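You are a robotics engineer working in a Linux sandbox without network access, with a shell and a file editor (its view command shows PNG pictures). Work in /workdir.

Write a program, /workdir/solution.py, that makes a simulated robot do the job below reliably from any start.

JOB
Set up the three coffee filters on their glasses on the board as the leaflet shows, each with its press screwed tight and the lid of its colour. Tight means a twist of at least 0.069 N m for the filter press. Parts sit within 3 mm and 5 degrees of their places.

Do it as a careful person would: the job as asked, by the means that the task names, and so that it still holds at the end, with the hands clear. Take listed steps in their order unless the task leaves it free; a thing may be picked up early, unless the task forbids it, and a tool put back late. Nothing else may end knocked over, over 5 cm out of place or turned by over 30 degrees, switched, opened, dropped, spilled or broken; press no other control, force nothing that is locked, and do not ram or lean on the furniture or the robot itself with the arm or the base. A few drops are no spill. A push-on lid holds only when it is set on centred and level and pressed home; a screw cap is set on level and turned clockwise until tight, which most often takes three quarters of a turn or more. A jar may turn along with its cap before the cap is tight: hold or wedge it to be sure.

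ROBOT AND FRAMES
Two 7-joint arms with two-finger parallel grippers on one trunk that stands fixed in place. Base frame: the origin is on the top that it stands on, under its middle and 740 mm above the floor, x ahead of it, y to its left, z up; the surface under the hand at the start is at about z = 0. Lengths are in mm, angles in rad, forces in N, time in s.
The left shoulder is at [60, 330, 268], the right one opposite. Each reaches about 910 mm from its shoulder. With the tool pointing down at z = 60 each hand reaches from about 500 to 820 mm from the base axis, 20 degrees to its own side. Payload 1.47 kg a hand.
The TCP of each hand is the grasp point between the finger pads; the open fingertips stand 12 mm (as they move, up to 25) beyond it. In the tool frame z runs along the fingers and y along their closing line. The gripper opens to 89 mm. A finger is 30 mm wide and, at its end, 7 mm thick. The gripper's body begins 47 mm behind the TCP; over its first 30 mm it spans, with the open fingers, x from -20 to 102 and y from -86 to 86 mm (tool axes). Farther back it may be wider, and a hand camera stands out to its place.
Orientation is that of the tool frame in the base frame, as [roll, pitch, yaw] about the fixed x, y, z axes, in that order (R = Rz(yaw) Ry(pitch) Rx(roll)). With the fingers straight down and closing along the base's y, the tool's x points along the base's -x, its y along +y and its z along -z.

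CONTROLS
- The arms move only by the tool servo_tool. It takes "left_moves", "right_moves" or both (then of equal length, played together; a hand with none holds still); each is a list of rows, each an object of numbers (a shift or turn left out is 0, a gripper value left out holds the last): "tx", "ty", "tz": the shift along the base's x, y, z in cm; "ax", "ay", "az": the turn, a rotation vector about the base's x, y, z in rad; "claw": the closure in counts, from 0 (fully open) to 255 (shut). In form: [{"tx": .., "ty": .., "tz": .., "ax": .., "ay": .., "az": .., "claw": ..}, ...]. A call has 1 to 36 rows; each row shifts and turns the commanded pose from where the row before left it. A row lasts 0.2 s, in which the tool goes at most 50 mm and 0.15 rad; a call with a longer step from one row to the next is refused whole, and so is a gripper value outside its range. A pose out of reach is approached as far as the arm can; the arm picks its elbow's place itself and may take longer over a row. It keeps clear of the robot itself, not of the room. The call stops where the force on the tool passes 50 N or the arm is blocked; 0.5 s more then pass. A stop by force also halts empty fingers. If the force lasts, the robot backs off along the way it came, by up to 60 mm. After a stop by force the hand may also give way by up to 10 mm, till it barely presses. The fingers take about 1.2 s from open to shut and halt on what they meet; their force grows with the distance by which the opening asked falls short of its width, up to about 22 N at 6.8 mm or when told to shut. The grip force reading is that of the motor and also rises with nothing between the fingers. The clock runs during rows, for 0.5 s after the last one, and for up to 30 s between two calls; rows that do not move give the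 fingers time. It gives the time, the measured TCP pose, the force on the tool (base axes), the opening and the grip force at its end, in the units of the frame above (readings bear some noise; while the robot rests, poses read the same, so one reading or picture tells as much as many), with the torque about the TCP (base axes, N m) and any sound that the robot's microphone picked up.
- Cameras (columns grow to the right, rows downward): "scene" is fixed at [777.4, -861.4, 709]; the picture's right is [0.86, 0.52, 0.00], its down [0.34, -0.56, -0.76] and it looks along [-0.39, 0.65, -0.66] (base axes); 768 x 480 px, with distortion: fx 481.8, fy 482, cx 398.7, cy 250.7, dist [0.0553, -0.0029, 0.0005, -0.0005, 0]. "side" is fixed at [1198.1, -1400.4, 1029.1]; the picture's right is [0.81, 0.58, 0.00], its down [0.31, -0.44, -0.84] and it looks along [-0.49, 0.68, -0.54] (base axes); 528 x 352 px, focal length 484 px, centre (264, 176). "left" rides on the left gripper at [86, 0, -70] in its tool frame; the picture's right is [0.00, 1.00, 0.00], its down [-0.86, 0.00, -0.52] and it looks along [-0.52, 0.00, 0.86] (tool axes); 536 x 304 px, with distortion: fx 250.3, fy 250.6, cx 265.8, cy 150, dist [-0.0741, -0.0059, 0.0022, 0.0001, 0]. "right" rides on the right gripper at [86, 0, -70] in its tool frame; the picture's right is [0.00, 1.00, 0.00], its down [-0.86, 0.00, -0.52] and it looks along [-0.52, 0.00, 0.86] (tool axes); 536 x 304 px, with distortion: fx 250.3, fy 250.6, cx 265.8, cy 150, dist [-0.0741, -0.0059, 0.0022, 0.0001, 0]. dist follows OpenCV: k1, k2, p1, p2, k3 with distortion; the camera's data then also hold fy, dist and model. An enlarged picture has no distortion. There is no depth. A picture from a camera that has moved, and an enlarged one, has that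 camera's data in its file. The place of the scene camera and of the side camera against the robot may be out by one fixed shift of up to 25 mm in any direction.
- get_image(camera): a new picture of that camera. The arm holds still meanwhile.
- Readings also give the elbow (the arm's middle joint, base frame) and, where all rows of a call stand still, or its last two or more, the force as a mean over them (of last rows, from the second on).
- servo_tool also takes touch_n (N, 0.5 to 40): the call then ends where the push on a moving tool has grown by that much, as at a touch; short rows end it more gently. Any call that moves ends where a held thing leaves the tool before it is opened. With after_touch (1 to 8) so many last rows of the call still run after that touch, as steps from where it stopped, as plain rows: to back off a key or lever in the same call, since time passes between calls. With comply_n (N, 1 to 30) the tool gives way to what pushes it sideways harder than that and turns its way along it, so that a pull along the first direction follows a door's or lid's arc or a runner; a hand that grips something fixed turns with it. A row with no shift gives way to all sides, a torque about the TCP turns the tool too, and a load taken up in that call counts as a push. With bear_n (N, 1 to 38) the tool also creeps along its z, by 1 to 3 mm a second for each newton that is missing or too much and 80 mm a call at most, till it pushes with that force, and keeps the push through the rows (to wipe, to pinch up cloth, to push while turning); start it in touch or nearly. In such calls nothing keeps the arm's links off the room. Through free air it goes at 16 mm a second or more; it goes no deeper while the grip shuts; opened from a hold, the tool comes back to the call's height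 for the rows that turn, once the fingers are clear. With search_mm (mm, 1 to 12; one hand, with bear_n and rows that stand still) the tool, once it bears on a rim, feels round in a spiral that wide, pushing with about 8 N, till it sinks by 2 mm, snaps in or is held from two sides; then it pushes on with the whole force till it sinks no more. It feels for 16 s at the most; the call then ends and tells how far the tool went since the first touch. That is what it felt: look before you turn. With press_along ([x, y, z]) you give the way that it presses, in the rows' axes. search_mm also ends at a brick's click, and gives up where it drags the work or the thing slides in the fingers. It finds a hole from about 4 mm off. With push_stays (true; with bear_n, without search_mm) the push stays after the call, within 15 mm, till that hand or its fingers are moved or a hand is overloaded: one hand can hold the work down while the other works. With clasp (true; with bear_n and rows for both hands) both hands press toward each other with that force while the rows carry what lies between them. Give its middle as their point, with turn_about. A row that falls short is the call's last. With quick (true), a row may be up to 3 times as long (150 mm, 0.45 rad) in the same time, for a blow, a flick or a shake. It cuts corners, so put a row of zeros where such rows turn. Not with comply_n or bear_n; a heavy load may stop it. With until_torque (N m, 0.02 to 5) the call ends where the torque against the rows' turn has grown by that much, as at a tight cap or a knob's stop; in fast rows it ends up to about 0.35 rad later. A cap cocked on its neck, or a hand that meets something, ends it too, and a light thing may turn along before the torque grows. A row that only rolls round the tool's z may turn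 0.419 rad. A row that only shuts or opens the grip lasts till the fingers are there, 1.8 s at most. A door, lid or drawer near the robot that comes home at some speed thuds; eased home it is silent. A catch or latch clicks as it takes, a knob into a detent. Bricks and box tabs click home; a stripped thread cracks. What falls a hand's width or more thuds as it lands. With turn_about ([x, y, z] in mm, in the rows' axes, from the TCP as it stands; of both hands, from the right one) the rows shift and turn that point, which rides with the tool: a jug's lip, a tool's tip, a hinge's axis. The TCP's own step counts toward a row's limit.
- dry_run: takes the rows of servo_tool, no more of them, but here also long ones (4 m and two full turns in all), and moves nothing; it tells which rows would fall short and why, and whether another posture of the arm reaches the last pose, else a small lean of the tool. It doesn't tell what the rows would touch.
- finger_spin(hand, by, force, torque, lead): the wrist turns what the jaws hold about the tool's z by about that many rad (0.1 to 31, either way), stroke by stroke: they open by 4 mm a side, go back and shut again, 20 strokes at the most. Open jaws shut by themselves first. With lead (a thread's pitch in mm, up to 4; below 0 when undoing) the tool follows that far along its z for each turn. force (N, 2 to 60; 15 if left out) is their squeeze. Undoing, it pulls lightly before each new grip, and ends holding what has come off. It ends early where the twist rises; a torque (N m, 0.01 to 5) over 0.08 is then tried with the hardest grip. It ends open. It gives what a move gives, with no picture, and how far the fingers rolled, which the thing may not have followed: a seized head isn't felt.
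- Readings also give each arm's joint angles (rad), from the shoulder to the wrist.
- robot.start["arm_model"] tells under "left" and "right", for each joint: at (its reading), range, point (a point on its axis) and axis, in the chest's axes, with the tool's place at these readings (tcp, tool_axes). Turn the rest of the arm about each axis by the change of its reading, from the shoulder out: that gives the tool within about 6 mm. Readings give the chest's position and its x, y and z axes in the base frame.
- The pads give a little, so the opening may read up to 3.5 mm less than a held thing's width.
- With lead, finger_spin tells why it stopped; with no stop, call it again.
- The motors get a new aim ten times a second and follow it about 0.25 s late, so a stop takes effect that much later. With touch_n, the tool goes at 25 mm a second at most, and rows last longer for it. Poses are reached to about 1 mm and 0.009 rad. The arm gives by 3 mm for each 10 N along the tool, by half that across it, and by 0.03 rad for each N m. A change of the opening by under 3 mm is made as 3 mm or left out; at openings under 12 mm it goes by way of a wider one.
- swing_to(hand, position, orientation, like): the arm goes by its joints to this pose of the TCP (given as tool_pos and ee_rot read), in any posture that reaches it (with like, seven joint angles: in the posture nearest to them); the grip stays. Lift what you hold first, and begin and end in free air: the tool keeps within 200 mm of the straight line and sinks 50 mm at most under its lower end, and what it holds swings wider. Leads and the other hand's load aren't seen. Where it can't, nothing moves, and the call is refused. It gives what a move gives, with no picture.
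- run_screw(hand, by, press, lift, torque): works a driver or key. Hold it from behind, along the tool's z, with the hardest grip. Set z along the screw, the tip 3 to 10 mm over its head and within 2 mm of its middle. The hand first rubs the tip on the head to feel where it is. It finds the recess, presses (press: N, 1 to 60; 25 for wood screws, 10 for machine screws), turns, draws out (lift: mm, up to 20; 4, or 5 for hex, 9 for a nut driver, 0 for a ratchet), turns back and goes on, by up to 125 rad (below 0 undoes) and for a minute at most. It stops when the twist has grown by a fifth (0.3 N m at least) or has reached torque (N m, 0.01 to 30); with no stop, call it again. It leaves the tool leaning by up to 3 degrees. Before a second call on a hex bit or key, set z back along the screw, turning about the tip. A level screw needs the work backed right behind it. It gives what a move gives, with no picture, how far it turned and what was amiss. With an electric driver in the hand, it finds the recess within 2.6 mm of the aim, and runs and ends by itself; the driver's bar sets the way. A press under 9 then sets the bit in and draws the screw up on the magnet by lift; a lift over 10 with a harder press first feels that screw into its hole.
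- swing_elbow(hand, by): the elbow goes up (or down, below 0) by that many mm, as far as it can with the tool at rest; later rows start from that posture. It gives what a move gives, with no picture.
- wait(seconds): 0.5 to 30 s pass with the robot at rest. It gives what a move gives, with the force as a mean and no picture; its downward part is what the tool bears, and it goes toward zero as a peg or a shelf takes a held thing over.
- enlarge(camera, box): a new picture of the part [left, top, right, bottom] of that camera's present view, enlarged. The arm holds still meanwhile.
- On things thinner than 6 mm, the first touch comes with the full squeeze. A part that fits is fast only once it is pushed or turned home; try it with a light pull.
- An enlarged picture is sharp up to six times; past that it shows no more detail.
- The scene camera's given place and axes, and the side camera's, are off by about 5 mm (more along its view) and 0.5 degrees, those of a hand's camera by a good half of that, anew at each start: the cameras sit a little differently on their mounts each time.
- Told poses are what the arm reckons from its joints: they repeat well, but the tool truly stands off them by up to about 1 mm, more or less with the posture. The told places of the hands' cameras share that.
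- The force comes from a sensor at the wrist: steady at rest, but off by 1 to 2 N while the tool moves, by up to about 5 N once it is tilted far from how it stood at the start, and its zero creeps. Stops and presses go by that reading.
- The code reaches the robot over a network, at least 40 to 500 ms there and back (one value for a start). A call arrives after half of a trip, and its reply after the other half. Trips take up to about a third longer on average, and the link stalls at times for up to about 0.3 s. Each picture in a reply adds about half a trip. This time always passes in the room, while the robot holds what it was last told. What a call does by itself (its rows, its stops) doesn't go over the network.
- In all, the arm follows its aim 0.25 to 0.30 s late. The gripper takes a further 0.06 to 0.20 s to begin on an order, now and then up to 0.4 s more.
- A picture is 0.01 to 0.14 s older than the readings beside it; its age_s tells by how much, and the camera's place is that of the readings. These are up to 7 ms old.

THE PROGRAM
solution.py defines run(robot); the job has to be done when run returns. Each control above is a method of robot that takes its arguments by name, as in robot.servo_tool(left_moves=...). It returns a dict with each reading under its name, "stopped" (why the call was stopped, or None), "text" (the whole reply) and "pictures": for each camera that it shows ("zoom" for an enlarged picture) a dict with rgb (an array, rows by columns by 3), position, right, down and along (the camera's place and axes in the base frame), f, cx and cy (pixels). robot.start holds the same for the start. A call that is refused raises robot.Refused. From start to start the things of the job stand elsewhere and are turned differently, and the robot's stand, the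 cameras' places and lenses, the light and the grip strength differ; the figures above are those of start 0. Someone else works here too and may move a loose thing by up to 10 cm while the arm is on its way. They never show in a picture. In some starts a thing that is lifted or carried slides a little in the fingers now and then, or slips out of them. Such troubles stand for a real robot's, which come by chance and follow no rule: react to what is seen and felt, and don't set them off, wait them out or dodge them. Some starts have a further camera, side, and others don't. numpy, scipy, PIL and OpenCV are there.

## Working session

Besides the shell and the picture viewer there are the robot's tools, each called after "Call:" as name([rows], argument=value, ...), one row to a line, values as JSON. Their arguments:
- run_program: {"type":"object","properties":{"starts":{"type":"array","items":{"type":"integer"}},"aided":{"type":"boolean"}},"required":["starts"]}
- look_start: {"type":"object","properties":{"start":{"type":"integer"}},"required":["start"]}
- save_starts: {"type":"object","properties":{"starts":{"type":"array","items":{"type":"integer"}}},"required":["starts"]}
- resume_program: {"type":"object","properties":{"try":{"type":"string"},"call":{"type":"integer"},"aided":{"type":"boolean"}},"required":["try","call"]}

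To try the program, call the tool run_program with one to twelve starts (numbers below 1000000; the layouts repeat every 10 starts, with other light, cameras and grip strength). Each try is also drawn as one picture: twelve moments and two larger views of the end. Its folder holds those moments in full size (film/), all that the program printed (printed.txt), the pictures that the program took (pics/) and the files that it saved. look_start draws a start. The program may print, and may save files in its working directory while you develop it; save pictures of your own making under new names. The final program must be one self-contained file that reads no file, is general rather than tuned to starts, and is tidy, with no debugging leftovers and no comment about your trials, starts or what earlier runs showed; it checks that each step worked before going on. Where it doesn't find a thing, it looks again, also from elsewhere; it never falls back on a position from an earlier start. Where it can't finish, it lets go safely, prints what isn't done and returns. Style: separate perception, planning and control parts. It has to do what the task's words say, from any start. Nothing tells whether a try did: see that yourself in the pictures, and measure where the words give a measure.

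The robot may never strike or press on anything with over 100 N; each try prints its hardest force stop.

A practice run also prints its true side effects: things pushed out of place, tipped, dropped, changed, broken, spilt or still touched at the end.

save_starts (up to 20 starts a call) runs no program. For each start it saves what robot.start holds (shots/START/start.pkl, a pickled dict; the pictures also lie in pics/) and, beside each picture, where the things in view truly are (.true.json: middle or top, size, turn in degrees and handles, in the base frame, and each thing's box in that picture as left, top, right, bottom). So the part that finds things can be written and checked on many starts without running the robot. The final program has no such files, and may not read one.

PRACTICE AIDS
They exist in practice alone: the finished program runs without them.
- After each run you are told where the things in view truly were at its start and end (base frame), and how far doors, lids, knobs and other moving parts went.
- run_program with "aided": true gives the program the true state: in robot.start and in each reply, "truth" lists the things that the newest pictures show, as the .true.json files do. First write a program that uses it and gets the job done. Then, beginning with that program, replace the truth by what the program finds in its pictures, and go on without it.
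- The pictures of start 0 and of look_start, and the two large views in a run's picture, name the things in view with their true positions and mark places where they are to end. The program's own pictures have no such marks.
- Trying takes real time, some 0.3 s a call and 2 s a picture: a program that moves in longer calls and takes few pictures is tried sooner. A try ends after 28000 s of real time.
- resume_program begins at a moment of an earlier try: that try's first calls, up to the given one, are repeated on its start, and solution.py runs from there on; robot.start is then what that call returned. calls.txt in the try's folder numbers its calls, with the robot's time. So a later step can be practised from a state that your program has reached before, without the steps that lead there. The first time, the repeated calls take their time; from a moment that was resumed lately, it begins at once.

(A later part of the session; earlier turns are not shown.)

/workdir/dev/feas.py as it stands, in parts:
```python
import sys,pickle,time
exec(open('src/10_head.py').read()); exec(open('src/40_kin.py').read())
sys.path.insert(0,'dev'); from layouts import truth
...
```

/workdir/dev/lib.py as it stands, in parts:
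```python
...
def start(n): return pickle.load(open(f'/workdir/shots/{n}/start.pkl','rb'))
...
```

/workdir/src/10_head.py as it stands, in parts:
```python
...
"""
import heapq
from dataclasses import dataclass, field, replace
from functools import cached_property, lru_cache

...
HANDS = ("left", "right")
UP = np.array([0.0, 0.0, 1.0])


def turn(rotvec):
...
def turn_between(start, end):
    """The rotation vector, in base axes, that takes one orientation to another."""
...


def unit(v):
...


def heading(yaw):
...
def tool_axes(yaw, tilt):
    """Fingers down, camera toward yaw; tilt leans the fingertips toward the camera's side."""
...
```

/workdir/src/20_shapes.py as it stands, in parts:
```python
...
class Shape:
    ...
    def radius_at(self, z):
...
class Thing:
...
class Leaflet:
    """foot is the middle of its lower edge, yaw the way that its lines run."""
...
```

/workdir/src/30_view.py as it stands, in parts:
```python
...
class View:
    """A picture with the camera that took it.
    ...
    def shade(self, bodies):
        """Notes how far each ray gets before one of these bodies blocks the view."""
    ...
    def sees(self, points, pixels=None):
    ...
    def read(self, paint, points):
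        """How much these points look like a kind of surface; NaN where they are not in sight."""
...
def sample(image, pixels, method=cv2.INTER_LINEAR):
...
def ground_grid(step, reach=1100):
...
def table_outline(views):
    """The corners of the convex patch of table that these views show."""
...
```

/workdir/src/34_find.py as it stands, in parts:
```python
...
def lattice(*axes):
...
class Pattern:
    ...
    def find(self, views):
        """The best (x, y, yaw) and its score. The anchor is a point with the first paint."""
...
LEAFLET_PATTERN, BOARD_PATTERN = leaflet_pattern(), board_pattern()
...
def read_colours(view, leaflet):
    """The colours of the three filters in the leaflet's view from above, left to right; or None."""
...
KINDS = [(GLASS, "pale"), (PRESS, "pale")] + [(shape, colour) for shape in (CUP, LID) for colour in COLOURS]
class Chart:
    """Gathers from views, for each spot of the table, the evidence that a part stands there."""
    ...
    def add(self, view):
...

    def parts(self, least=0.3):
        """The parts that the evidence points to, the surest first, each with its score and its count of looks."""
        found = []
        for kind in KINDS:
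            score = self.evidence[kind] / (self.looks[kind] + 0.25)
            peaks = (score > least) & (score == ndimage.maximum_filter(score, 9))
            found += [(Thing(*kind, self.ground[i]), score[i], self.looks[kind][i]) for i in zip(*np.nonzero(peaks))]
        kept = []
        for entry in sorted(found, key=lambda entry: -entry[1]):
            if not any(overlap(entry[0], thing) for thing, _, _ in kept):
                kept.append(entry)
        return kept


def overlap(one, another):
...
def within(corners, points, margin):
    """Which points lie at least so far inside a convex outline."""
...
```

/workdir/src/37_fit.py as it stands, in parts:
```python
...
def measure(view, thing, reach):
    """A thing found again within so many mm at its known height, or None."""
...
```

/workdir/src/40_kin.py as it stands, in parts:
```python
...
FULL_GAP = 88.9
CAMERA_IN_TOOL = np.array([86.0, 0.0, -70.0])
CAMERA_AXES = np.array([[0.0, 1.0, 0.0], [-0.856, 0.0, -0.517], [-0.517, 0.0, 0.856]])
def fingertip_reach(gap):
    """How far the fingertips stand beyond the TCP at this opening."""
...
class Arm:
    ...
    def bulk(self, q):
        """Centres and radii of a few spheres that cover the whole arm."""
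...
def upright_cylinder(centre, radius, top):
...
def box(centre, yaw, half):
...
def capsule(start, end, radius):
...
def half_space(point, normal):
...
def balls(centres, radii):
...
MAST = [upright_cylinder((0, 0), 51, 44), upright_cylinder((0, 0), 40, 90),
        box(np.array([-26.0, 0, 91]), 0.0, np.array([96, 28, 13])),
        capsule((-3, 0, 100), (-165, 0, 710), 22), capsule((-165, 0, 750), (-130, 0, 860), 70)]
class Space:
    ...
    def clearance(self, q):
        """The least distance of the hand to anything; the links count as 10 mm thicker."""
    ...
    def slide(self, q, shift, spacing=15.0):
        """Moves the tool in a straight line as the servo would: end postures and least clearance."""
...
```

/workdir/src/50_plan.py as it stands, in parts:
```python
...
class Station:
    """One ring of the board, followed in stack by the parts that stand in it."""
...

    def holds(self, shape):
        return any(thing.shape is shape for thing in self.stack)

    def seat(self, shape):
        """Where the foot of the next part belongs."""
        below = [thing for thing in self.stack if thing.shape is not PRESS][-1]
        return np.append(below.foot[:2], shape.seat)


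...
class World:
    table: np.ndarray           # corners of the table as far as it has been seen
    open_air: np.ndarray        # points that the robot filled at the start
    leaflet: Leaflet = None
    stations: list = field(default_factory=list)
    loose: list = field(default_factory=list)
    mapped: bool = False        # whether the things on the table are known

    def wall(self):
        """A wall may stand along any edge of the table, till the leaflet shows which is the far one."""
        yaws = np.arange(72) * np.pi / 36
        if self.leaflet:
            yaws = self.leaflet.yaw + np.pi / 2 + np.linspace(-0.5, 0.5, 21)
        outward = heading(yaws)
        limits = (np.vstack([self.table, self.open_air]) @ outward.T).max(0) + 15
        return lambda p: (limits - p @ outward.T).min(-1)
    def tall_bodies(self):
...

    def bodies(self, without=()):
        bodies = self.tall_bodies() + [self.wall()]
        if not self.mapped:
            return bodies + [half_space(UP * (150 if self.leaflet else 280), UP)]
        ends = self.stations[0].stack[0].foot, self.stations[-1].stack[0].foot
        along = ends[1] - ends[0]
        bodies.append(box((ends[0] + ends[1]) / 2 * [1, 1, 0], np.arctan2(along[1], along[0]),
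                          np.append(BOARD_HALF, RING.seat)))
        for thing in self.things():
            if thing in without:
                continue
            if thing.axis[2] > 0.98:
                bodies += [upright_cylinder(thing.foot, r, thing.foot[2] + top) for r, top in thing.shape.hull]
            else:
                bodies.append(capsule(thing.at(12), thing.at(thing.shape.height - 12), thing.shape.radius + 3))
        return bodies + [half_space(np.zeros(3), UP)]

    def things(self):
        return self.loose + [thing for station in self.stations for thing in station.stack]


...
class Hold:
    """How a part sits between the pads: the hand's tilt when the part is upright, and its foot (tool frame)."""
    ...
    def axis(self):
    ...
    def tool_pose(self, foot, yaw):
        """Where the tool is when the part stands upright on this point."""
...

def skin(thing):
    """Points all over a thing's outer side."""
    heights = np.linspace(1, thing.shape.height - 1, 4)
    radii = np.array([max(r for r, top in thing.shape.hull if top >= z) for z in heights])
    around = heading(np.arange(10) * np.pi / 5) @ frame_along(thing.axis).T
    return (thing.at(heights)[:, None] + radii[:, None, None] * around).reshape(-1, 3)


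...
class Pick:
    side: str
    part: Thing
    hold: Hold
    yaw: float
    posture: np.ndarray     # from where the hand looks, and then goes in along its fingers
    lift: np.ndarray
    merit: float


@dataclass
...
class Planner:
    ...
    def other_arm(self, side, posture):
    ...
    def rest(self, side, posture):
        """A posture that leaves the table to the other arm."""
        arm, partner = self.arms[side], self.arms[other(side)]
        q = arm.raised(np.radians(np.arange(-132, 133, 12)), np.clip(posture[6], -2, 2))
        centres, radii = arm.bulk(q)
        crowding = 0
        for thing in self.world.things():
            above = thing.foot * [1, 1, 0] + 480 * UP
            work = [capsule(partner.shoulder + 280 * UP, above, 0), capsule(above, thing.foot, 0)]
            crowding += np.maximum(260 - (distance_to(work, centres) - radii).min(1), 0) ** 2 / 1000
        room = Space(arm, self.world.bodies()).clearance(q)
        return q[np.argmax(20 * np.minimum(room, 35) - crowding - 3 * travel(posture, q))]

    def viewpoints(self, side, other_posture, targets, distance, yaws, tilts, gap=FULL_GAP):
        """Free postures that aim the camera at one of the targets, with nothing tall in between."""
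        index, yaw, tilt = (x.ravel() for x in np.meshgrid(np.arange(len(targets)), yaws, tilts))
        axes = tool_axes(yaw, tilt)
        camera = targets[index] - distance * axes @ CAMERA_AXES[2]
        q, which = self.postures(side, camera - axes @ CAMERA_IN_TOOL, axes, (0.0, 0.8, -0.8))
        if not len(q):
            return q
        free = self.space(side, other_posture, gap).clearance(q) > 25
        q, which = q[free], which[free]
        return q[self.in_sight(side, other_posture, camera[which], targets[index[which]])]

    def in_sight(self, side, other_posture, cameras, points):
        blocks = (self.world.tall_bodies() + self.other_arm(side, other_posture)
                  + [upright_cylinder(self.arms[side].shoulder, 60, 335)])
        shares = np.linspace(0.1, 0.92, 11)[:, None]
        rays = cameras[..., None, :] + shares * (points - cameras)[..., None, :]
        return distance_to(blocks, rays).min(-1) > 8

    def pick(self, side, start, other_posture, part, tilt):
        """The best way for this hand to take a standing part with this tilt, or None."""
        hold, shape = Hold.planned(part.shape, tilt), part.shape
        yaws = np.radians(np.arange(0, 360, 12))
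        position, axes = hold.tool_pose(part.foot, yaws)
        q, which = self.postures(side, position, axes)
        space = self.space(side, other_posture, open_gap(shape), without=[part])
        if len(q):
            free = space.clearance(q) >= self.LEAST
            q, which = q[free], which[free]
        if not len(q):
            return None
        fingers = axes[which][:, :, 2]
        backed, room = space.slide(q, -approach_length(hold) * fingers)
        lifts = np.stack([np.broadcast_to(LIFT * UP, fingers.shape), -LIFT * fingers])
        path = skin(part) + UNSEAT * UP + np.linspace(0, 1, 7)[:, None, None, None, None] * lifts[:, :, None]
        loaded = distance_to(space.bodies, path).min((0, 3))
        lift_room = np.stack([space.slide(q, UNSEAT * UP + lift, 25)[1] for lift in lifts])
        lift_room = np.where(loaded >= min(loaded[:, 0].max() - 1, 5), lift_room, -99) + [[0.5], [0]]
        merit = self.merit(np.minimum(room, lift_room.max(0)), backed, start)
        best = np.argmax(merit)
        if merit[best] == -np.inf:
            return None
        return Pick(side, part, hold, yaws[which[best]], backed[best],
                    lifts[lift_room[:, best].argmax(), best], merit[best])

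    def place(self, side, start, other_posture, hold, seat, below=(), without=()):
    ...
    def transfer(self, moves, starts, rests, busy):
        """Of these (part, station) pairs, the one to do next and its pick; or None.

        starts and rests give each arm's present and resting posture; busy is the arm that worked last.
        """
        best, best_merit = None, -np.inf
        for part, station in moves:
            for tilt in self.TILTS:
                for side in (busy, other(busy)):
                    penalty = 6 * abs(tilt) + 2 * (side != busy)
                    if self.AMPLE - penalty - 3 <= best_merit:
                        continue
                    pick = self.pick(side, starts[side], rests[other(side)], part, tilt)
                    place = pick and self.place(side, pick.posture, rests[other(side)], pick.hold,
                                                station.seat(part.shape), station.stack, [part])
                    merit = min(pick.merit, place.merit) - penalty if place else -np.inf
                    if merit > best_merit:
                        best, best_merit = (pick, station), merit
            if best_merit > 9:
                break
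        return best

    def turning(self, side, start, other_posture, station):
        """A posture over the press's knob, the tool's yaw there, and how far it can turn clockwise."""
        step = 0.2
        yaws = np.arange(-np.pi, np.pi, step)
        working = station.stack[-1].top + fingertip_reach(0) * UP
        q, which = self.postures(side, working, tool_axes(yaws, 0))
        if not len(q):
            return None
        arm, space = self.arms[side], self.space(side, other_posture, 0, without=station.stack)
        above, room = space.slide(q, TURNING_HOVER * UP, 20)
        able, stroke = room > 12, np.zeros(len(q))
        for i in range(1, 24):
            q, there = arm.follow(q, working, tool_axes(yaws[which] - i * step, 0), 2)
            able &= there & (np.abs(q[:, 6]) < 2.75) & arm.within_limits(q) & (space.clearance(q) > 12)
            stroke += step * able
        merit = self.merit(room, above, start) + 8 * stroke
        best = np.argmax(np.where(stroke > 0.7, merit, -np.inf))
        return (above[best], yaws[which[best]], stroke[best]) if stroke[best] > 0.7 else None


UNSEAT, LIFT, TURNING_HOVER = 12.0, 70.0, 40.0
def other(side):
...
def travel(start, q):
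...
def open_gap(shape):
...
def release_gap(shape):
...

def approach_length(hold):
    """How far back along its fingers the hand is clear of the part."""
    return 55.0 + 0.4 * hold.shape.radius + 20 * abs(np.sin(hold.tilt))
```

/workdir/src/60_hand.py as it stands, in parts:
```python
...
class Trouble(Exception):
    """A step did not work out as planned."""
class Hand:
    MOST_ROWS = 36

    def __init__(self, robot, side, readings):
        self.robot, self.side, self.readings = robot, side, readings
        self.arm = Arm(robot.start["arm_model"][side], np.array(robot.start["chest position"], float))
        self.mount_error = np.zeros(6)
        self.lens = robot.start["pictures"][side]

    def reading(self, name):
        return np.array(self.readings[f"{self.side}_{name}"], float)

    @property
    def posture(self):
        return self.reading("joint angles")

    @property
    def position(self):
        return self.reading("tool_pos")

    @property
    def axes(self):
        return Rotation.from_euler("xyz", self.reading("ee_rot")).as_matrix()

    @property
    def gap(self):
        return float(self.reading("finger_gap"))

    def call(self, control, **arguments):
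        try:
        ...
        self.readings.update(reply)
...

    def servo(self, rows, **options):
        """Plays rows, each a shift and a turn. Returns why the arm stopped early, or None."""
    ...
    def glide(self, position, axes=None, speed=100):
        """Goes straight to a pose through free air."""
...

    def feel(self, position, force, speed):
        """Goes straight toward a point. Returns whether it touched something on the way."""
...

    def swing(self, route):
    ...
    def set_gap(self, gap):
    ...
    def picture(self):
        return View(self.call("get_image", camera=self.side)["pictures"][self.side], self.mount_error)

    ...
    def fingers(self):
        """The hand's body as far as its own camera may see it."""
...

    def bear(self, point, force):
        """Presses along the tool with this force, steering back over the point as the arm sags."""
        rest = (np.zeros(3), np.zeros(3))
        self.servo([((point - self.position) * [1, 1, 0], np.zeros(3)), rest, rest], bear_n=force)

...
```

```bash
cd /workdir && python3 - <<'E'
s=open('src/60_hand.py').read()
old=s[s.index('    def bear(self, point, force):'):]
new='''    def press_and_turn(self, point, force, angle, step, torque):
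        """From a light touch at this point, presses down, turns clockwise and eases off again.

        Returns how far it turned and whether the twist grew by this torque. The arm sags outward
        under the push, so the push grows in stages and the tool is steered back over the point.
        """
        still, steered = np.zeros(3), np.zeros(3)
        inward = unit((self.arm.shoulder - point) * FLAT)
        stages = int(np.ceil(force / 9))
        for stage in range(1, stages + 2):
            shift = (point - self.position) * FLAT + (stage <= stages) * self.SAG_OUT * force / stages * inward
            self.servo([(shift / 2, still)] * 2 + [(still, still)], bear_n=force * min(stage / stages, 1))
            steered += shift
        before, count = self.axes, int(np.ceil(angle / step))
        stopped = self.servo([(still, -angle / count * UP)] * count, bear_n=force, until_torque=torque)
        if stopped and "torque" not in stopped:
            raise Trouble(f"the {self.side} hand was stopped: {stopped}")
        turned = (0.3 - turn_between(before, self.axes)[2]) % (2 * np.pi) - 0.3
        if not stopped:
            self.servo([((self.SAG_DOWN * force * UP - steered) / 3, still)] * 3)
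        return turned, bool(stopped)

    def roll_back(self, position, angle):
        count = int(abs(angle) / 0.4) + 1
        self.glide(position)
        self.servo([(np.zeros(3), angle / count * UP)] * count)


'''
s=s.replace(old,new).replace('''    MOST_ROWS = 36
''','''    MOST_ROWS = 36
    SAG_DOWN, SAG_OUT = 0.7, 0.17       # mm for each newton of a downward push
''')
open('src/60_hand.py','w').write(s)

s=open('src/10_head.py').read()
s=s.replace('UP = np.array([0.0, 0.0, 1.0])\n','UP = np.array([0.0, 0.0, 1.0])\nFLAT = np.array([1.0, 1.0, 0.0])\n')
open('src/10_head.py','w').write(s)

s=open('src/50_plan.py').read()
s=s.replace('''    mapped: bool = False        # whether the things on the table are known
''','''    unknown_below: float = 280  # up to this height there may be things that have not been found yet
''')
old=s[s.index('    def bodies(self, without=()):'):s.index('    def things(self):')]
new='''    def board(self):
        if not self.stations:
            return []
        first, last = self.stations[0].ring.foot, self.stations[-1].ring.foot
        return [box((first + last) / 2 * FLAT, np.arctan2(*(last - first)[1::-1]), np.append(BOARD_HALF, RING.seat))]

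    def bodies(self, without=()):
        things = [body for thing in self.things() if thing not in without for body in solid(thing)]
        return self.tall_bodies() + self.board() + things + [self.wall(), half_space(UP * self.unknown_below, UP)]

'''
s=s.replace(old,new)
s=s.replace('''def skin(thing):''','''def solid(thing):
    """Bodies that cover a thing."""
    if thing.axis[2] > 0.98:
        return [upright_cylinder(thing.foot, radius, thing.foot[2] + top) for radius, top in thing.shape.hull]
    return [capsule(thing.at(12), thing.at(thing.shape.height - 12), thing.shape.radius + 3)]


def skin(thing):''')
s=s.replace('''    def holds(self, shape):
        return any(thing.shape is shape for thing in self.stack)

    def seat(self, shape):
        """Where the foot of the next part belongs."""
        below = [thing for thing in self.stack if thing.shape is not PRESS][-1]
        return np.append(below.foot[:2], shape.seat)
''','''    @property
    def ring(self):
        return self.stack[0]

    @property
    def socket(self):
        """The thing whose rim the next part goes into."""
        return [thing for thing in self.stack if thing.shape is not PRESS][-1]

    def holds(self, shape):
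        return any(thing.shape is shape for thing in self.stack)

    def seat(self, shape):
        """Where the foot of the next part belongs."""
        return np.append(self.socket.foot[:2], shape.seat)
''')
s=s.replace('''                    if merit > best_merit:
                        best, best_merit = (pick, station), merit
''','''                    if merit > best_merit and self.connected(starts[side], rests[other(side)], pick, place):
                        best, best_merit = (pick, station), merit
''')
s=s.replace('''    def turning(self,''','''    def connected(self, start, other_posture, pick, place):
        shape = pick.part.shape
        empty = self.space(pick.side, other_posture, open_gap(shape))
        loaded = self.space(pick.side, other_posture, shape.width, pick.hold, [pick.part])
        return bool(empty.route(start, pick.posture) and loaded.route(pick.lifted, place.posture))

    def turning(self,''')
s=s.replace('''    lift: np.ndarray
    merit: float
''','''    lift: np.ndarray
    lifted: np.ndarray      # the posture after that lift
    merit: float
''')
s=s.replace('''        lift_room = np.stack([space.slide(q, UNSEAT * UP + lift, 25)[1] for lift in lifts])
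''','''        lifted, lift_room = map(np.stack, zip(*(space.slide(q, UNSEAT * UP + lift, 25) for lift in lifts)))
''')
s=s.replace('''        return Pick(side, part, hold, yaws[which[best]], backed[best],
                    lifts[lift_room[:, best].argmax(), best], merit[best])
''','''        way = lift_room[:, best].argmax(), best
        return Pick(side, part, hold, yaws[which[best]], backed[best], lifts[way], lifted[way], merit[best])
''')
s=s.replace('self.place(side, pick.posture, rests','self.place(side, pick.lifted, rests')
old=s[s.index('    def viewpoints('):s.index('    def in_sight(')]
new='''    def viewpoints(self, side, other_posture, targets, distance, tilts):
        """Free postures that aim the camera at one of the targets, with the camera's places and axes."""
        index, yaw, tilt = lattice(np.arange(len(targets)), np.arange(12) * np.pi / 6, tilts).T
        axes, targets = tool_axes(yaw, tilt), targets[index.astype(int)]
        cameras = targets - distance * axes @ CAMERA_AXES[2]
        q, which = self.postures(side, cameras - axes @ CAMERA_IN_TOOL, axes, (0.0, 0.7, -0.7))
        if len(q):
            good = self.space(side, other_posture).clearance(q) > 25
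            good &= self.in_sight(side, other_posture, cameras[which], targets[which])
            q, which = q[good], which[good]
        return q, cameras[which], CAMERA_AXES @ axes[which].transpose(0, 2, 1)

'''
s=s.replace(old,new)
s=s.replace("above = thing.foot * [1, 1, 0] + 480 * UP","above = thing.foot * FLAT + 480 * UP")
open('src/50_plan.py','w').write(s)
s=open('src/40_kin.py').read()
s=s.replace('[1, 1, 0]','FLAT'); open('src/40_kin.py','w').write(s)
E
cat > src/70_cell.py <<'E'
# ======================================================================================
# Control: both arms in the room
# ======================================================================================

class Team:
    """Moves the hands among the known things and takes their pictures."""

    def __init__(self, robot):
        readings = dict(robot.start)
        self.hands = {side: Hand(robot, side, readings) for side in HANDS}
        self.busy = HANDS[0]
        filled = []
        for hand in self.hands.values():
            centres, radii = hand.arm.bulk(hand.posture[None])
            filled.append(centres[0, :, None] + radii[:, None, None] * heading(np.arange(12) * np.pi / 6))
        table = table_outline([View(picture) for picture in robot.start["pictures"].values()])
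        self.world = World(table, np.reshape(filled, (-1, 3)))
        self.planner = Planner(self.world, {side: hand.arm for side, hand in self.hands.items()})

    def partner(self, hand):
        return self.hands[other(hand.side)]

    def postures(self):
        return {side: hand.posture for side, hand in self.hands.items()}

    def rests(self):
        return {side: self.planner.rest(side, hand.posture) for side, hand in self.hands.items()}

    def route(self, hand, posture, hold=None):
        space = self.planner.space(hand.side, self.partner(hand).posture, hand.gap, hold)
        return [] if travel(hand.posture, posture) < 0.03 else space.route(hand.posture, posture)

    def go(self, hand, posture, hold=None):
        route = self.route(hand, posture, hold)
        if route is None:
            raise Trouble(f"the {hand.side} arm has no free way")
        hand.swing(route)

    def engage(self, side, rests):
        """Gives the table to this hand."""
        self.busy = side
        self.go(self.hands[other(side)], rests[other(side)])
        return self.hands[side]

    def rise(self, height):
        for hand in self.hands.values():
            if hand.position[2] < height:
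                hand.glide(hand.position * FLAT + height * UP)

    def picture(self, hand):
        """A wide view in which all but the table and its loose things is masked."""
        view = hand.picture()
        view.shade([hand.fingers(), upright_cylinder(hand.arm.shoulder, 64, 335), *MAST,
                    *self.planner.other_arm(hand.side, self.partner(hand).posture)])
        return view

    def close_up(self, hand, thing, behind=(), held=None):
        """An enlarged view of a thing, in which what may hide it is masked."""
        view = hand.close_up(thing.middle + 1.35 * (skin(thing) - thing.middle))
        near = [another for another in self.world.things() if another is not thing and another not in behind
                and np.linalg.norm(another.foot - thing.foot) < 160]
        bodies = [hand.fingers(), *MAST, *(body for another in near for body in solid(another))]
        if held:
            heights = np.linspace(0, held.shape.height, 9)
            bodies.append(balls(held.at(heights), held.shape.radius_at(np.clip(heights, 1, heights[-1] - 1))))
        view.shade(bodies)
        return view


class Survey:
    """Finds the leaflet, the board and the parts with the hands' cameras."""
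    TILTS = np.radians([10, 31, 52])

    def __init__(self, team):
        self.team, self.world = team, team.world
        self.views = []

    def look(self, hands, targets, distance, gain, tilts=TILTS):
        """A view from the reachable place that gain(cameras, axes, side) rates best."""
        options = []
        for hand in hands:
            q, cameras, axes = self.team.planner.viewpoints(
                hand.side, self.team.partner(hand).posture, np.atleast_2d(targets), distance, tilts)
            if len(q):
                merits = gain(cameras, axes, hand.side) - 0.08 * travel(hand.posture, q) - 0.1 * np.abs(q[:, 2])
                options += [(merit, hand, posture) for merit, posture in zip(merits, q)]
        for _, hand, posture in sorted(options, key=lambda option: -option[0])[:8]:
            if (route := self.team.route(hand, posture)) is not None:
                hand.set_gap(FULL_GAP)
                hand.swing(route)
                self.views.append(self.team.picture(hand))
                return self.views[-1]
        return None

    def explore(self, ground, need):
        """Looks at those points of the table that need it most, and lowers their need."""
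        def shown(cameras, axes):
            local = (ground - cameras[:, None]) @ axes.transpose(0, 2, 1)
            x, y = local[..., 0] / local[..., 2], local[..., 1] / local[..., 2]
            near = np.linalg.norm(ground - cameras[:, None], axis=-1) < 1.5 * cameras[:, None, 2]
            return (np.abs(x) < 0.85) & (y > -0.52) & (y < 0.25) & near & (local[..., 2] > 0)

        def gain(cameras, axes, side):
            worth = shown(cameras, axes) * need
            merit, partner = worth.sum(1) / 3, self.team.hands[other(side)]
            for i in np.argsort(-merit)[:40]:
                seen = np.nonzero(worth[i])[0]
                merit[i] = need[seen] @ self.team.planner.in_sight(side, partner.posture, cameras[i], ground[seen])
            return merit / np.sort(need)[-250:].sum() * 3

        targets, left = [], need.copy()
        for _ in range(8):
            targets.append(ground[np.argmax(left)])
            left *= np.linalg.norm(ground - targets[-1], axis=1) > 130
        view = self.look(self.team.hands.values(), np.array(targets), 300 + max(self.world.unknown_below, 120), gain)
        need *= np.where(shown(view.position[None], view.axes[None])[0] & view.sees(ground), 0.3, 0.9) if view else (
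            np.where(left > 0, 1, 0.3))
        return view

    def table_points(self):
        ground = ground_grid(30).reshape(-1, 3)
        return ground[within(self.world.table, ground, 20)]

    def locate(self, pattern, facing, accept):
        """A pattern's pose, from a view of its own. facing(pose) gives the point to aim at and its normal."""
        ground = self.table_points()
        need, tried = np.ones(len(ground)), []
        for attempt in range(12):
            scene = View(self.team.hands[self.team.busy].call("get_image", camera="scene")["pictures"]["scene"])
            pose, score = max((pattern.find(views) for views in ([scene], self.views) if views), key=lambda f: f[1])
            if score < 0.3 or attempt % 3 == 2:
                self.explore(ground, need)
                continue
            point, normal = facing(pose)

            def gain(cameras, axes, _):
                return -axes[:, 2] @ normal - sum(np.linalg.norm(cameras - place, axis=1) < 120 for place in tried)

            view = self.look(self.team.hands.values(), point, 400, gain, np.radians([-30, -10, 10, 31, 52]))
            if view:
                tried.append(view.position)
                pose, score = pattern.find([view])
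                if score > 0.45 and (result := accept(view, pose)):
                    return result
        raise Trouble("the leaflet or the board was not found")

    def find_leaflet(self):
        """Returns the colours that the leaflet shows, from its left to its right."""
        def facing(pose):
            self.world.leaflet = Leaflet(pose * FLAT, pose[2])
            return self.world.leaflet.at(40, 110), self.world.leaflet.normal

        def accept(view, pose):
            facing(pose)
            return read_colours(view, self.world.leaflet)

        colours = self.locate(LEAFLET_PATTERN, facing, accept)
        self.world.unknown_below = GLASS.height + 10
        for view in self.views:
            view.shade(self.world.tall_bodies())
        return colours

    def find_board(self, colours):
        def accept(view, pose):
            along = heading(pose[2]) * np.sign(np.cos(pose[2] - self.world.leaflet.yaw))
            rings = [measure(view, Thing(RING, "gold", pose * FLAT + i * RING_SPACING * along + RING.seat * UP), 12)
                     for i in (-1, 0, 1)]
            return all(rings) and rings

        rings = self.locate(BOARD_PATTERN, lambda pose: (pose * FLAT + RING.seat * UP, UP), accept)
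        self.world.stations = [Station([ring], colour) for ring, colour in zip(rings, colours)]

    def calibrate(self, side):
        """Mends one camera's place from views of the rings that differ as much as they can."""
        hand, views = self.team.engage(side, self.team.rests()), []
        rings = [station.ring for station in self.world.stations]

        def gain(cameras, axes, _):
            apart = [np.linalg.norm(turn_between(view.axes, axes), axis=1) for view in views]
            return np.min(apart + [np.full(len(axes), 1.4)], 0)

        for distance in (300, 210, 210, 300, 210, 260, 260, 350, 350):
            views += filter(None, [self.look([hand], rings[1].top, distance, gain, np.radians([0, 31, 55]))])
            if len(views) >= 5 and (found := calibrate(views, rings)):
                for station, ring in zip(self.world.stations, found):
                    station.stack[0] = ring
                return
        raise Trouble(f"the {side} camera could not be calibrated on the board")

    def mask(self, view):
        stacks = [body for station in self.world.stations for thing in station.stack for body in solid(thing)]
        view.shade(self.world.tall_bodies() + self.world.board() + stacks)
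        return view

    def find_parts(self):
        """Looks over the table till every part that is not yet in place has been seen well."""
        world = self.world
        wanted = Counter((shape, station.colour if (shape, station.colour) in KINDS else "pale")
                         for station in world.stations for shape in STEPS if not station.holds(shape))
        ground, chart = self.table_points(), Chart(world.table)
        need = 0.02 + np.exp(-np.sum((ground - world.stations[1].ring.foot) ** 2, 1) / 450 ** 2)
        world.unknown_below = GLASS.height + 10
        for _ in range(16):
            while self.views:
                chart.add(self.mask(self.views.pop()))
            missing, world.loose = wanted.copy(), []
            looks = sample(chart.looks[CUP, COLOURS[0]].astype(np.float32), (ground - chart.ground[0, 0])[:, 1::-1] / chart.STEP)
            need = np.minimum(need, 0.3 ** np.nan_to_num(looks))
            for thing, score, looks in chart.parts():
                if missing[thing.shape, thing.colour] <= 0:
                    continue
                if score > 0.5 and looks > 1.4:
                    missing[thing.shape, thing.colour] -= 1
                    world.loose.append(thing)
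                elif looks < 2.5:
                    need[np.argmin(np.linalg.norm(ground - thing.foot, axis=1))] += 30 * score ** 2
            if not +missing:
                break
            self.explore(ground, need)
        world.unknown_below = 0

    def unchanged(self, hand):
        """Whether a fresh view from this hand shows the loose things where they are believed to be."""
        chart = Chart(self.world.table)
        chart.add(self.mask(self.team.picture(hand)))
        seen = chart.parts(0.2)
        for thing, score, looks in seen:
            if score > 0.6 and not any(np.linalg.norm(thing.foot - known.foot) < 16 for known in self.world.loose):
                return False
        return all(chart.looks_at(known) < 0.9 or any(overlap(thing, known) for thing, _, _ in seen)
                   for known in self.world.loose)


E
cat > src/80_job.py <<'E'
# ======================================================================================
# The job
# ======================================================================================

class Job:
    MOST_SETBACKS = 10
    RUN_FORCE, RUN_TORQUE = 9, 0.035
    TIGHT_FORCES, TIGHT_TORQUE = (24, 30, 36), 0.10
    THREAD_TURN = 3.25 * 2 * np.pi

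    def __init__(self, robot):
        self.team = Team(robot)
        self.world, self.planner, self.survey = self.team.world, self.team.planner, Survey(self.team)
        self.carried = None     # the hand, its hold and the part, while one is held

    def run(self):
        self.team.rise(380)
        self.survey.find_board(self.survey.find_leaflet())
        for side in HANDS:
            self.survey.calibrate(side)
        self.survey.find_parts()
        setbacks = 0
        while step := self.next_step():
            try:
                step()
            except Trouble as trouble:
                setbacks += 1
                print(f"Setback: {trouble}")
                if setbacks > self.MOST_SETBACKS:
                    raise
                self.let_go()
                self.survey.find_parts()

    def next_step(self):
        """The leaflet's order: all glasses, all cups, all presses, each screwed tight, then all lids."""
        for shape in STEPS:
            for station in self.world.stations:
                if shape is PRESS and station.holds(PRESS) and not station.tight:
                    return partial(self.screw, station)
            if waiting := [station for station in self.world.stations if not station.holds(shape)]:
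                return partial(self.transfer, shape, waiting)
        return None

    def transfer(self, shape, stations):
        """Sets one part of this shape in its place; far parts and far stations come first."""
        def remoteness(thing):
            return -min(np.linalg.norm(thing.foot - hand.arm.shoulder) for hand in self.team.hands.values())

        parts = sorted((part for part in self.world.loose if part.shape is shape), key=remoteness)
        moves = [(part, station) for station in sorted(stations, key=lambda station: remoteness(station.ring))
                 for part in parts if part.colour in ("pale", station.colour)]
        if not moves:
            raise Trouble(f"a {shape.name} is missing")
        rests = self.team.rests()
        plan = self.planner.transfer(moves, self.team.postures(), rests, self.team.busy)
        if not plan:
            raise Trouble(f"no {shape.name} can be reached")
        pick, station = plan
        hand = self.team.engage(pick.side, rests)
        self.take(hand, pick)
        self.put(hand, pick.hold, pick.part, station)

    def take(self, hand, pick):
        part, hold = pick.part, pick.hold

        def aim(reach):
            found = measure(self.team.close_up(hand, part), part, reach)
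            if not found:
                raise Trouble(f"the {part} is not where it was")
            part.foot = found.foot
            return hold.tool_pose(part.foot, pick.yaw)

        hand.set_gap(open_gap(part.shape))
        self.team.go(hand, pick.posture)
        if not self.survey.unchanged(hand):
            raise Trouble("things on the table have moved")
        position, axes = hold.tool_pose(part.foot, pick.yaw)
        hand.glide(position - standoff(hold) * axes[:, 2], axes)
        position, axes = aim(12)
        hand.glide(position - standoff(hold) * axes[:, 2])
        if hand.feel(position, 5, 25):
            raise Trouble(f"the fingers met something on the way to the {part}")
        position, axes = aim(6)
        if np.linalg.norm(position - hand.position) > 0.8:
            hand.glide(position)
        hand.set_gap(0)
        if abs(hand.gap - part.shape.width) > 3:
            raise Trouble(f"the {part} is not between the fingers as it should be")
        self.world.loose.remove(part)
        self.carried = hand, hold, part
        hand.glide(hand.position + UNSEAT * UP, speed=40)
        hand.glide(hand.position + pick.lift)

    def measure_hold(self, hand, hold):
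        """How the part really sits in the fingers."""
        if abs(hand.gap - hold.shape.width) > 4:
            raise Trouble(f"the {hold.shape.name} has slipped out")
        held, (x, y, z) = hold.thing("", hand.position, hand.axes), hand.axes.T
        pads = hand.position + (fingertip_reach(hand.gap) - hold.shape.grip_depth) * z
        found, match = fit(self.team.close_up(hand, held), held, [(x, 5), (y, 1), (z, 8)], [(y, 0.15)], pads)
        if match < GOOD_MATCH:
            raise Trouble(f"the {hold.shape.name} cannot be seen in the fingers")
        return Hold(hold.shape, np.arctan2(found.axis @ x, -found.axis @ z), (found.foot - hand.position) @ hand.axes)

    def put(self, hand, hold, part, station):
        shape, socket = part.shape, station.socket
        place = self.planner.place(hand.side, hand.posture, self.team.partner(hand).posture, hold,
                                   station.seat(shape), station.stack)
        if not place:
            raise Trouble(f"the {part} cannot be brought to its place")
        self.team.go(hand, place.posture, hold)
        lookout = hand.position
        for _ in range(3):
            hold = self.measure_hold(hand, hold)
            held = hold.thing("", hand.position, hand.axes)
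            found = measure(self.team.close_up(hand, socket, station.stack, held), socket, 7)
            if not found:
                raise Trouble(f"the {socket} is not where it was")
            socket.foot = found.foot
            position, axes = hold.tool_pose(station.seat(shape), place.yaw)
            above = position + (place.hover - shape.seat) * UP
            hand.glide(above, axes)
            hand.glide(position + (socket.top[2] - shape.seat + 6) * UP, axes, 70)
            hand.settle(position + (socket.top[2] - shape.seat + 3) * UP, axes)
            touched = hand.feel(position - 6 * UP, 3, 10)
            if touched and abs(hand.position[2] - position[2]) < 2.5:
                break
            hand.glide(above)
            hand.glide(lookout)
        else:
            raise Trouble(f"the {part} does not go into its place")
        hand.set_gap(release_gap(shape))
        self.carried = None
        station.stack.append(replace(part, foot=station.seat(shape)))
        hand.glide(above)
        self.check_top(hand, station)

    def check_top(self, hand, station):
        top = station.stack[-1]
        found = measure(self.team.close_up(hand, top, station.stack), top, 6)
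        if not found or np.linalg.norm(found.foot - top.foot) > 3:
            raise Trouble(f"the {top} does not sit in its place")
        top.foot = found.foot

    def screw(self, station):
        """Runs the press down its thread and tightens it, with the shut fingertips on its knob.

        The push that drives the knob also keeps the cup from turning along on its glass.
        """
        rests, press = self.team.rests(), station.stack[-1]
        plans = [(side, self.planner.turning(side, self.team.hands[side].posture, rests[other(side)], station))
                 for side in (self.team.busy, other(self.team.busy))]
        side, plan = max(plans, key=lambda entry: min(entry[1][2], 3) if entry[1] else 0)
        if not plan:
            raise Trouble("no hand can turn this press")
        hand, (posture, yaw, stroke) = self.team.engage(side, rests), plan
        hand.set_gap(0)
        self.team.go(hand, posture)
        cup = measure(self.team.close_up(hand, station.socket, station.stack), station.socket, 7)
        if not cup:
            raise Trouble(f"the {station.socket} is not where it was")
        press.foot = np.append(cup.foot[:2], PRESS.seat)
        knob = press.top + fingertip_reach(0) * UP
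        hand.glide(knob + 4 * UP, tool_axes(yaw, 0))
        run, seated, forces = 0.0, False, list(self.TIGHT_FORCES)
        while forces and not station.tight:
            hand.settle(knob + 3 * UP, tool_axes(yaw, 0))
            if not hand.feel(knob - 8 * UP, 3, 10):
                raise Trouble("the press's knob was not felt")
            down = hand.position[2] < knob[2] - 1.5
            if seated:
                turned, firm = hand.press_and_turn(knob, forces.pop(0), min(stroke, 1.2), 0.04, self.TIGHT_TORQUE)
                station.tight, seated = firm and down, False
            else:
                turned, firm = hand.press_and_turn(knob, self.RUN_FORCE, stroke, 0.35, self.RUN_TORQUE)
                run += max(turned, 1)
                seated = (firm and run > self.THREAD_TURN / 2) or run > self.THREAD_TURN
            hand.roll_back(knob + 4 * UP, 0 if station.tight else turned)
        hand.glide(knob + TURNING_HOVER * UP)
        if not station.tight:
            raise Trouble("the press does not come tight")

    def let_go(self):
        """Sets down what is held and gets the hands clear."""
        hand = self.team.hands[self.team.busy]
        if self.carried:
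            raise Trouble("something is still held")
        hand.set_gap(max(hand.gap + 10, 40))
        hand.glide(hand.position - 60 * hand.axes[:, 2])

    def clear_away(self):
        self.team.engage(other(self.team.busy), self.team.rests())


def run(robot):
    job = Job(robot)
    try:
        job.run()
    except Trouble as trouble:
        print(f"Stopped: {trouble}")
    job.clear_away()
E
python3 - <<'E'
s=open('/workdir/src/10_head.py').read()
s=s.replace('import heapq\n','import heapq\nfrom collections import Counter\n').replace('cached_property, lru_cache','cached_property, lru_cache, partial')
open('/workdir/src/10_head.py','w').write(s)
s=open('/workdir/src/34_find.py').read()
s=s.replace('''    def parts(self, least=0.3):''','''    def looks_at(self, points):
        """How many good looks these points of the table have had."""
        cells = (points - self.ground[0, 0])[..., 1::-1] / self.STEP
        return np.nan_to_num(sample(np.minimum.reduce(list(self.looks.values())), cells))

    def parts(self, least=0.3):''')
open('/workdir/src/34_find.py','w').write(s)
s=open('/workdir/src/70_cell.py').read()
s=s.replace('''            looks = sample(chart.looks[CUP, COLOURS[0]].astype(np.float32), (ground - chart.ground[0, 0])[:, 1::-1] / chart.STEP)
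            need = np.minimum(need, 0.3 ** np.nan_to_num(looks))
''','''            need = np.minimum(need, 0.3 ** chart.looks_at(ground))
''').replace('chart.looks_at(known)','chart.looks_at(known.foot)')
open('/workdir/src/70_cell.py','w').write(s)
s=open('/workdir/src/60_hand.py').read()
s=s.replace('''    def feel(self,''','''    def settle(self, position, axes):
        """Closes in on a pose till the readings agree with it."""
        for _ in range(3):
            if np.linalg.norm((position - self.position) * [1, 1, 0.3]) > 0.35:
                self.glide(position, axes, 30)

    def feel(self,''')
open('/workdir/src/60_hand.py','w').write(s)
s=open('/workdir/src/50_plan.py').read()
old=s[s.index('def approach_length(hold):'):]
s=s.replace(old,'''def standoff(hold):
    """How far back along its fingers the hand must be for the fingertips to be clear of the part."""
    points = skin(Thing(hold.shape, "", hold.foot, hold.axis))
    return fingertip_reach(open_gap(hold.shape)) - points[np.abs(points[:, 0]) < 20, 2].min() + 8


def approach_length(hold):
    return standoff(hold) + 35


''')
open('/workdir/src/50_plan.py','w').write(s)
E
cat > dev/hook.py <<'E'


# ---- development logging ----
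import builtins, pickle, time, traceback, sys
np.set_printoptions(precision=1, suppress=True, linewidth=220)
OUT = open('out.txt', 'w'); LOG = []; STATE = {'t': 0, 'truth': [], 'n': 0}; FITS = []; T0 = time.process_time()
def log(*a): builtins.print('%3d %5.1f' % (STATE['n'], STATE['t']), *a, file=OUT, flush=True)
def print(*a): log('PRINT', *a); builtins.print('t=%.0f' % STATE['t'], *a)
_call = Hand.call
def call(self, control, **k):
    STATE['n'] += 1
    try: r = _call(self, control, **k)
    except Trouble as e: log('REFUSED', e); raise
    STATE['t'] = r.get('time_s', STATE['t'])
    if 'truth' in r and control in ('get_image', 'enlarge'): STATE['truth'] = r['truth']
    LOG.append((self.side, control, k, {a: b for a, b in r.items() if a != 'pictures'}))
    if control in ('servo_tool', 'swing_to'):
        extra = [l for l in r['text'].split('\n') if not l.startswith(('left', 'right', 'chest', 'time_s', 'stopped'))]
        log('  ', self.side[0], control[:5], {a: b for a, b in k.items() if a.endswith(('_n', 'torque'))} or '', self.position, 'F', self.reading('ft_force'), 'Tz %.2f' % self.reading('wrist_torque')[2], 'gap', self.gap, (r['stopped'] or '')[:110], extra or '')
    return r
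Hand.call = call
def true_of(thing):
    c = [t for t in STATE['truth'] if t['name'].endswith(thing.shape.name)]
    if not c: return ''
    t = min(c, key=lambda t: np.linalg.norm(np.array(t['centre']) - thing.middle))
    return 'err %s tilt %s' % (thing.middle - t['centre'], t['tilt'])
_fit = fit
def fit(view, thing, shifts, tilts=(), pivot=None):
    f, m = _fit(view, thing, shifts, tilts, pivot)
    if thing.shape is not RING or view.lens[0] == 0: log('fit', 'HELD' if tilts else '', thing, 'moved', f.foot - thing.foot, 'tilt %.1f' % np.degrees(np.arccos(min(1, f.axis[2]))), 'match %.2f' % m, true_of(f))
    FITS.append(dict(n=STATE['n'], view={a: b for a, b in vars(view).items() if a not in ('rgb', 'light', 'paint')} | {'mount_error': view.mount_error.copy()}, shape=thing.shape.name, foot=thing.foot, axis=thing.axis, found=(f.foot, f.axis), match=m, shifts=shifts, tilts=tilts, pivot=pivot, truth=STATE['truth']))
    return f, m
_cal = calibrate
def calibrate(views, rings):
    r = _cal(views, rings); e = views[0].mount_error
    log('calib', e[:3], np.degrees(e[3:]).round(2).tolist(), r and [x.foot[:2] for x in r], [t['centre'] for t in STATE['truth'] if 'board' in t['name']]); return r
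calibrate_ = calibrate
def wrap_method(cls, name, after=None):
    f = getattr(cls, name)
    def g(self, *a, **k):
        log('>>', name, *[x for x in a if isinstance(x, (str, Thing))], 'cpu %.0f' % (time.process_time() - T0))
        r = f(self, *a, **k)
        if after: after(self, r, *a)
        return r
    setattr(cls, name, g)
wrap_method(Survey, 'find_leaflet', lambda s, r: log(r, s.world.leaflet))
wrap_method(Survey, 'find_board'); wrap_method(Survey, 'calibrate'); wrap_method(Survey, 'explore')
wrap_method(Survey, 'find_parts', lambda s, r: log('parts', [(str(t), t.foot[:2].tolist()) for t in s.world.loose]))
wrap_method(Job, 'transfer'); wrap_method(Job, 'put'); wrap_method(Job, 'screw'); wrap_method(Job, 'let_go')
wrap_method(Job, 'take', lambda s, r, hand, pick: log('took', pick.part, hand.side, 'tilt %.0f merit %.0f' % (np.degrees(pick.hold.tilt), pick.merit)))
_parts = Chart.parts
def parts(self, least=0.3):
    r = _parts(self, least); log('chart', ' | '.join('%s %d,%d %.2f/%.1f' % (t, *t.foot[:2], s, l) for t, s, l in r if s > 0.4)); return r
Chart.parts = parts
_run = run
def run(robot):
    try: _run(robot)
    except BaseException: log(traceback.format_exc()); raise
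    finally:
        log('end cpu %.0f' % (time.process_time() - T0)); pickle.dump((LOG, FITS), open('log.pkl', 'wb'))
E
cat > build.sh <<'E'
#!/bin/bash
cd /workdir
if [ "$1" = final ]; then cat src/*.py > solution.py; else cat src/*.py dev/hook.py $1 > solution.py; fi
python3 -c "exec(compile(open('/workdir/solution.py').read().replace(\"open('out.txt', 'w')\",'None'),'s','exec'))" && wc -l solution.py
E
chmod +x build.sh; ./build.sh
```

```text
1797 solution.py
```

Call:
run_program(starts=[3], aided=true)

```text
start 3: the program ran to its end; ended at 76 s after 51 calls; force stops 0; side effects: drip glass is still touched; picture: runs/018_start3/film.png
truly, at the start (base frame, mm): serving board middle [454.0, 25.0, 14.0], turned 174.0 degrees; small glass middle [606.0, -102.0, 38.0], turned 174.0 degrees; red filter cup middle [219.0, -132.0, 27.0], turned -170.0 degrees; red filter lid middle [763.0, 179.0, 21.0], turned 153.0 degrees; small glass middle [712.0, -56.0, 38.0], turned -165.0 degrees; gold filter cup middle [97.0, -76.0, 27.0], turned -175.0 degrees; gold filter lid middle [703.0, 47.0, 21.0], turned 157.0 degrees; small glass middle [857.0, -19.0, 38.0], turned -166.0 degrees; blue filter cup middle [346.0, -146.0, 27.0], turned -180.0 degrees; blue filter lid middle [833.0, 76.0, 21.0], turned -170.0 degrees; filter press middle [237.0, -26.0, 23.0], turned 168.0 degrees; filter press middle [245.0, 68.0, 23.0], turned -163.0 degrees; filter press middle [25.0, 133.0, 23.0], turned 173.0 degrees; leaflet middle [500.0, -335.0, 133.0], turned -180.0 degrees
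truly, at the end (base frame, mm): serving board middle [454.0, 25.0, 14.0], turned 174.0 degrees; small glass middle [606.0, -102.0, 38.0], turned 174.0 degrees; red filter cup middle [219.0, -132.0, 27.0], turned -170.0 degrees; red filter lid middle [763.0, 179.0, 21.0], turned 153.0 degrees; small glass middle [712.0, -56.0, 38.0], turned -165.0 degrees; gold filter cup middle [97.0, -76.0, 27.0], turned -175.0 degrees; gold filter lid middle [703.0, 47.0, 21.0], turned 157.0 degrees; small glass middle [392.0, -332.0, 434.0], turned 173.0 degrees; blue filter cup middle [346.0, -146.0, 27.0], turned -180.0 degrees; blue filter lid middle [833.0, 76.0, 21.0], turned -170.0 degrees; filter press middle [237.0, -26.0, 23.0], turned 168.0 degrees; filter press middle [245.0, 68.0, 23.0], turned -163.0 degrees; filter press middle [25.0, 133.0, 23.0], turned 173.0 degrees; leaflet middle [500.0, -335.0, 133.0], turned -180.0 degrees
t=73 Setback: swing_to was refused: it found no way there; nothing moved
t=73 Stopped: something is still held
```

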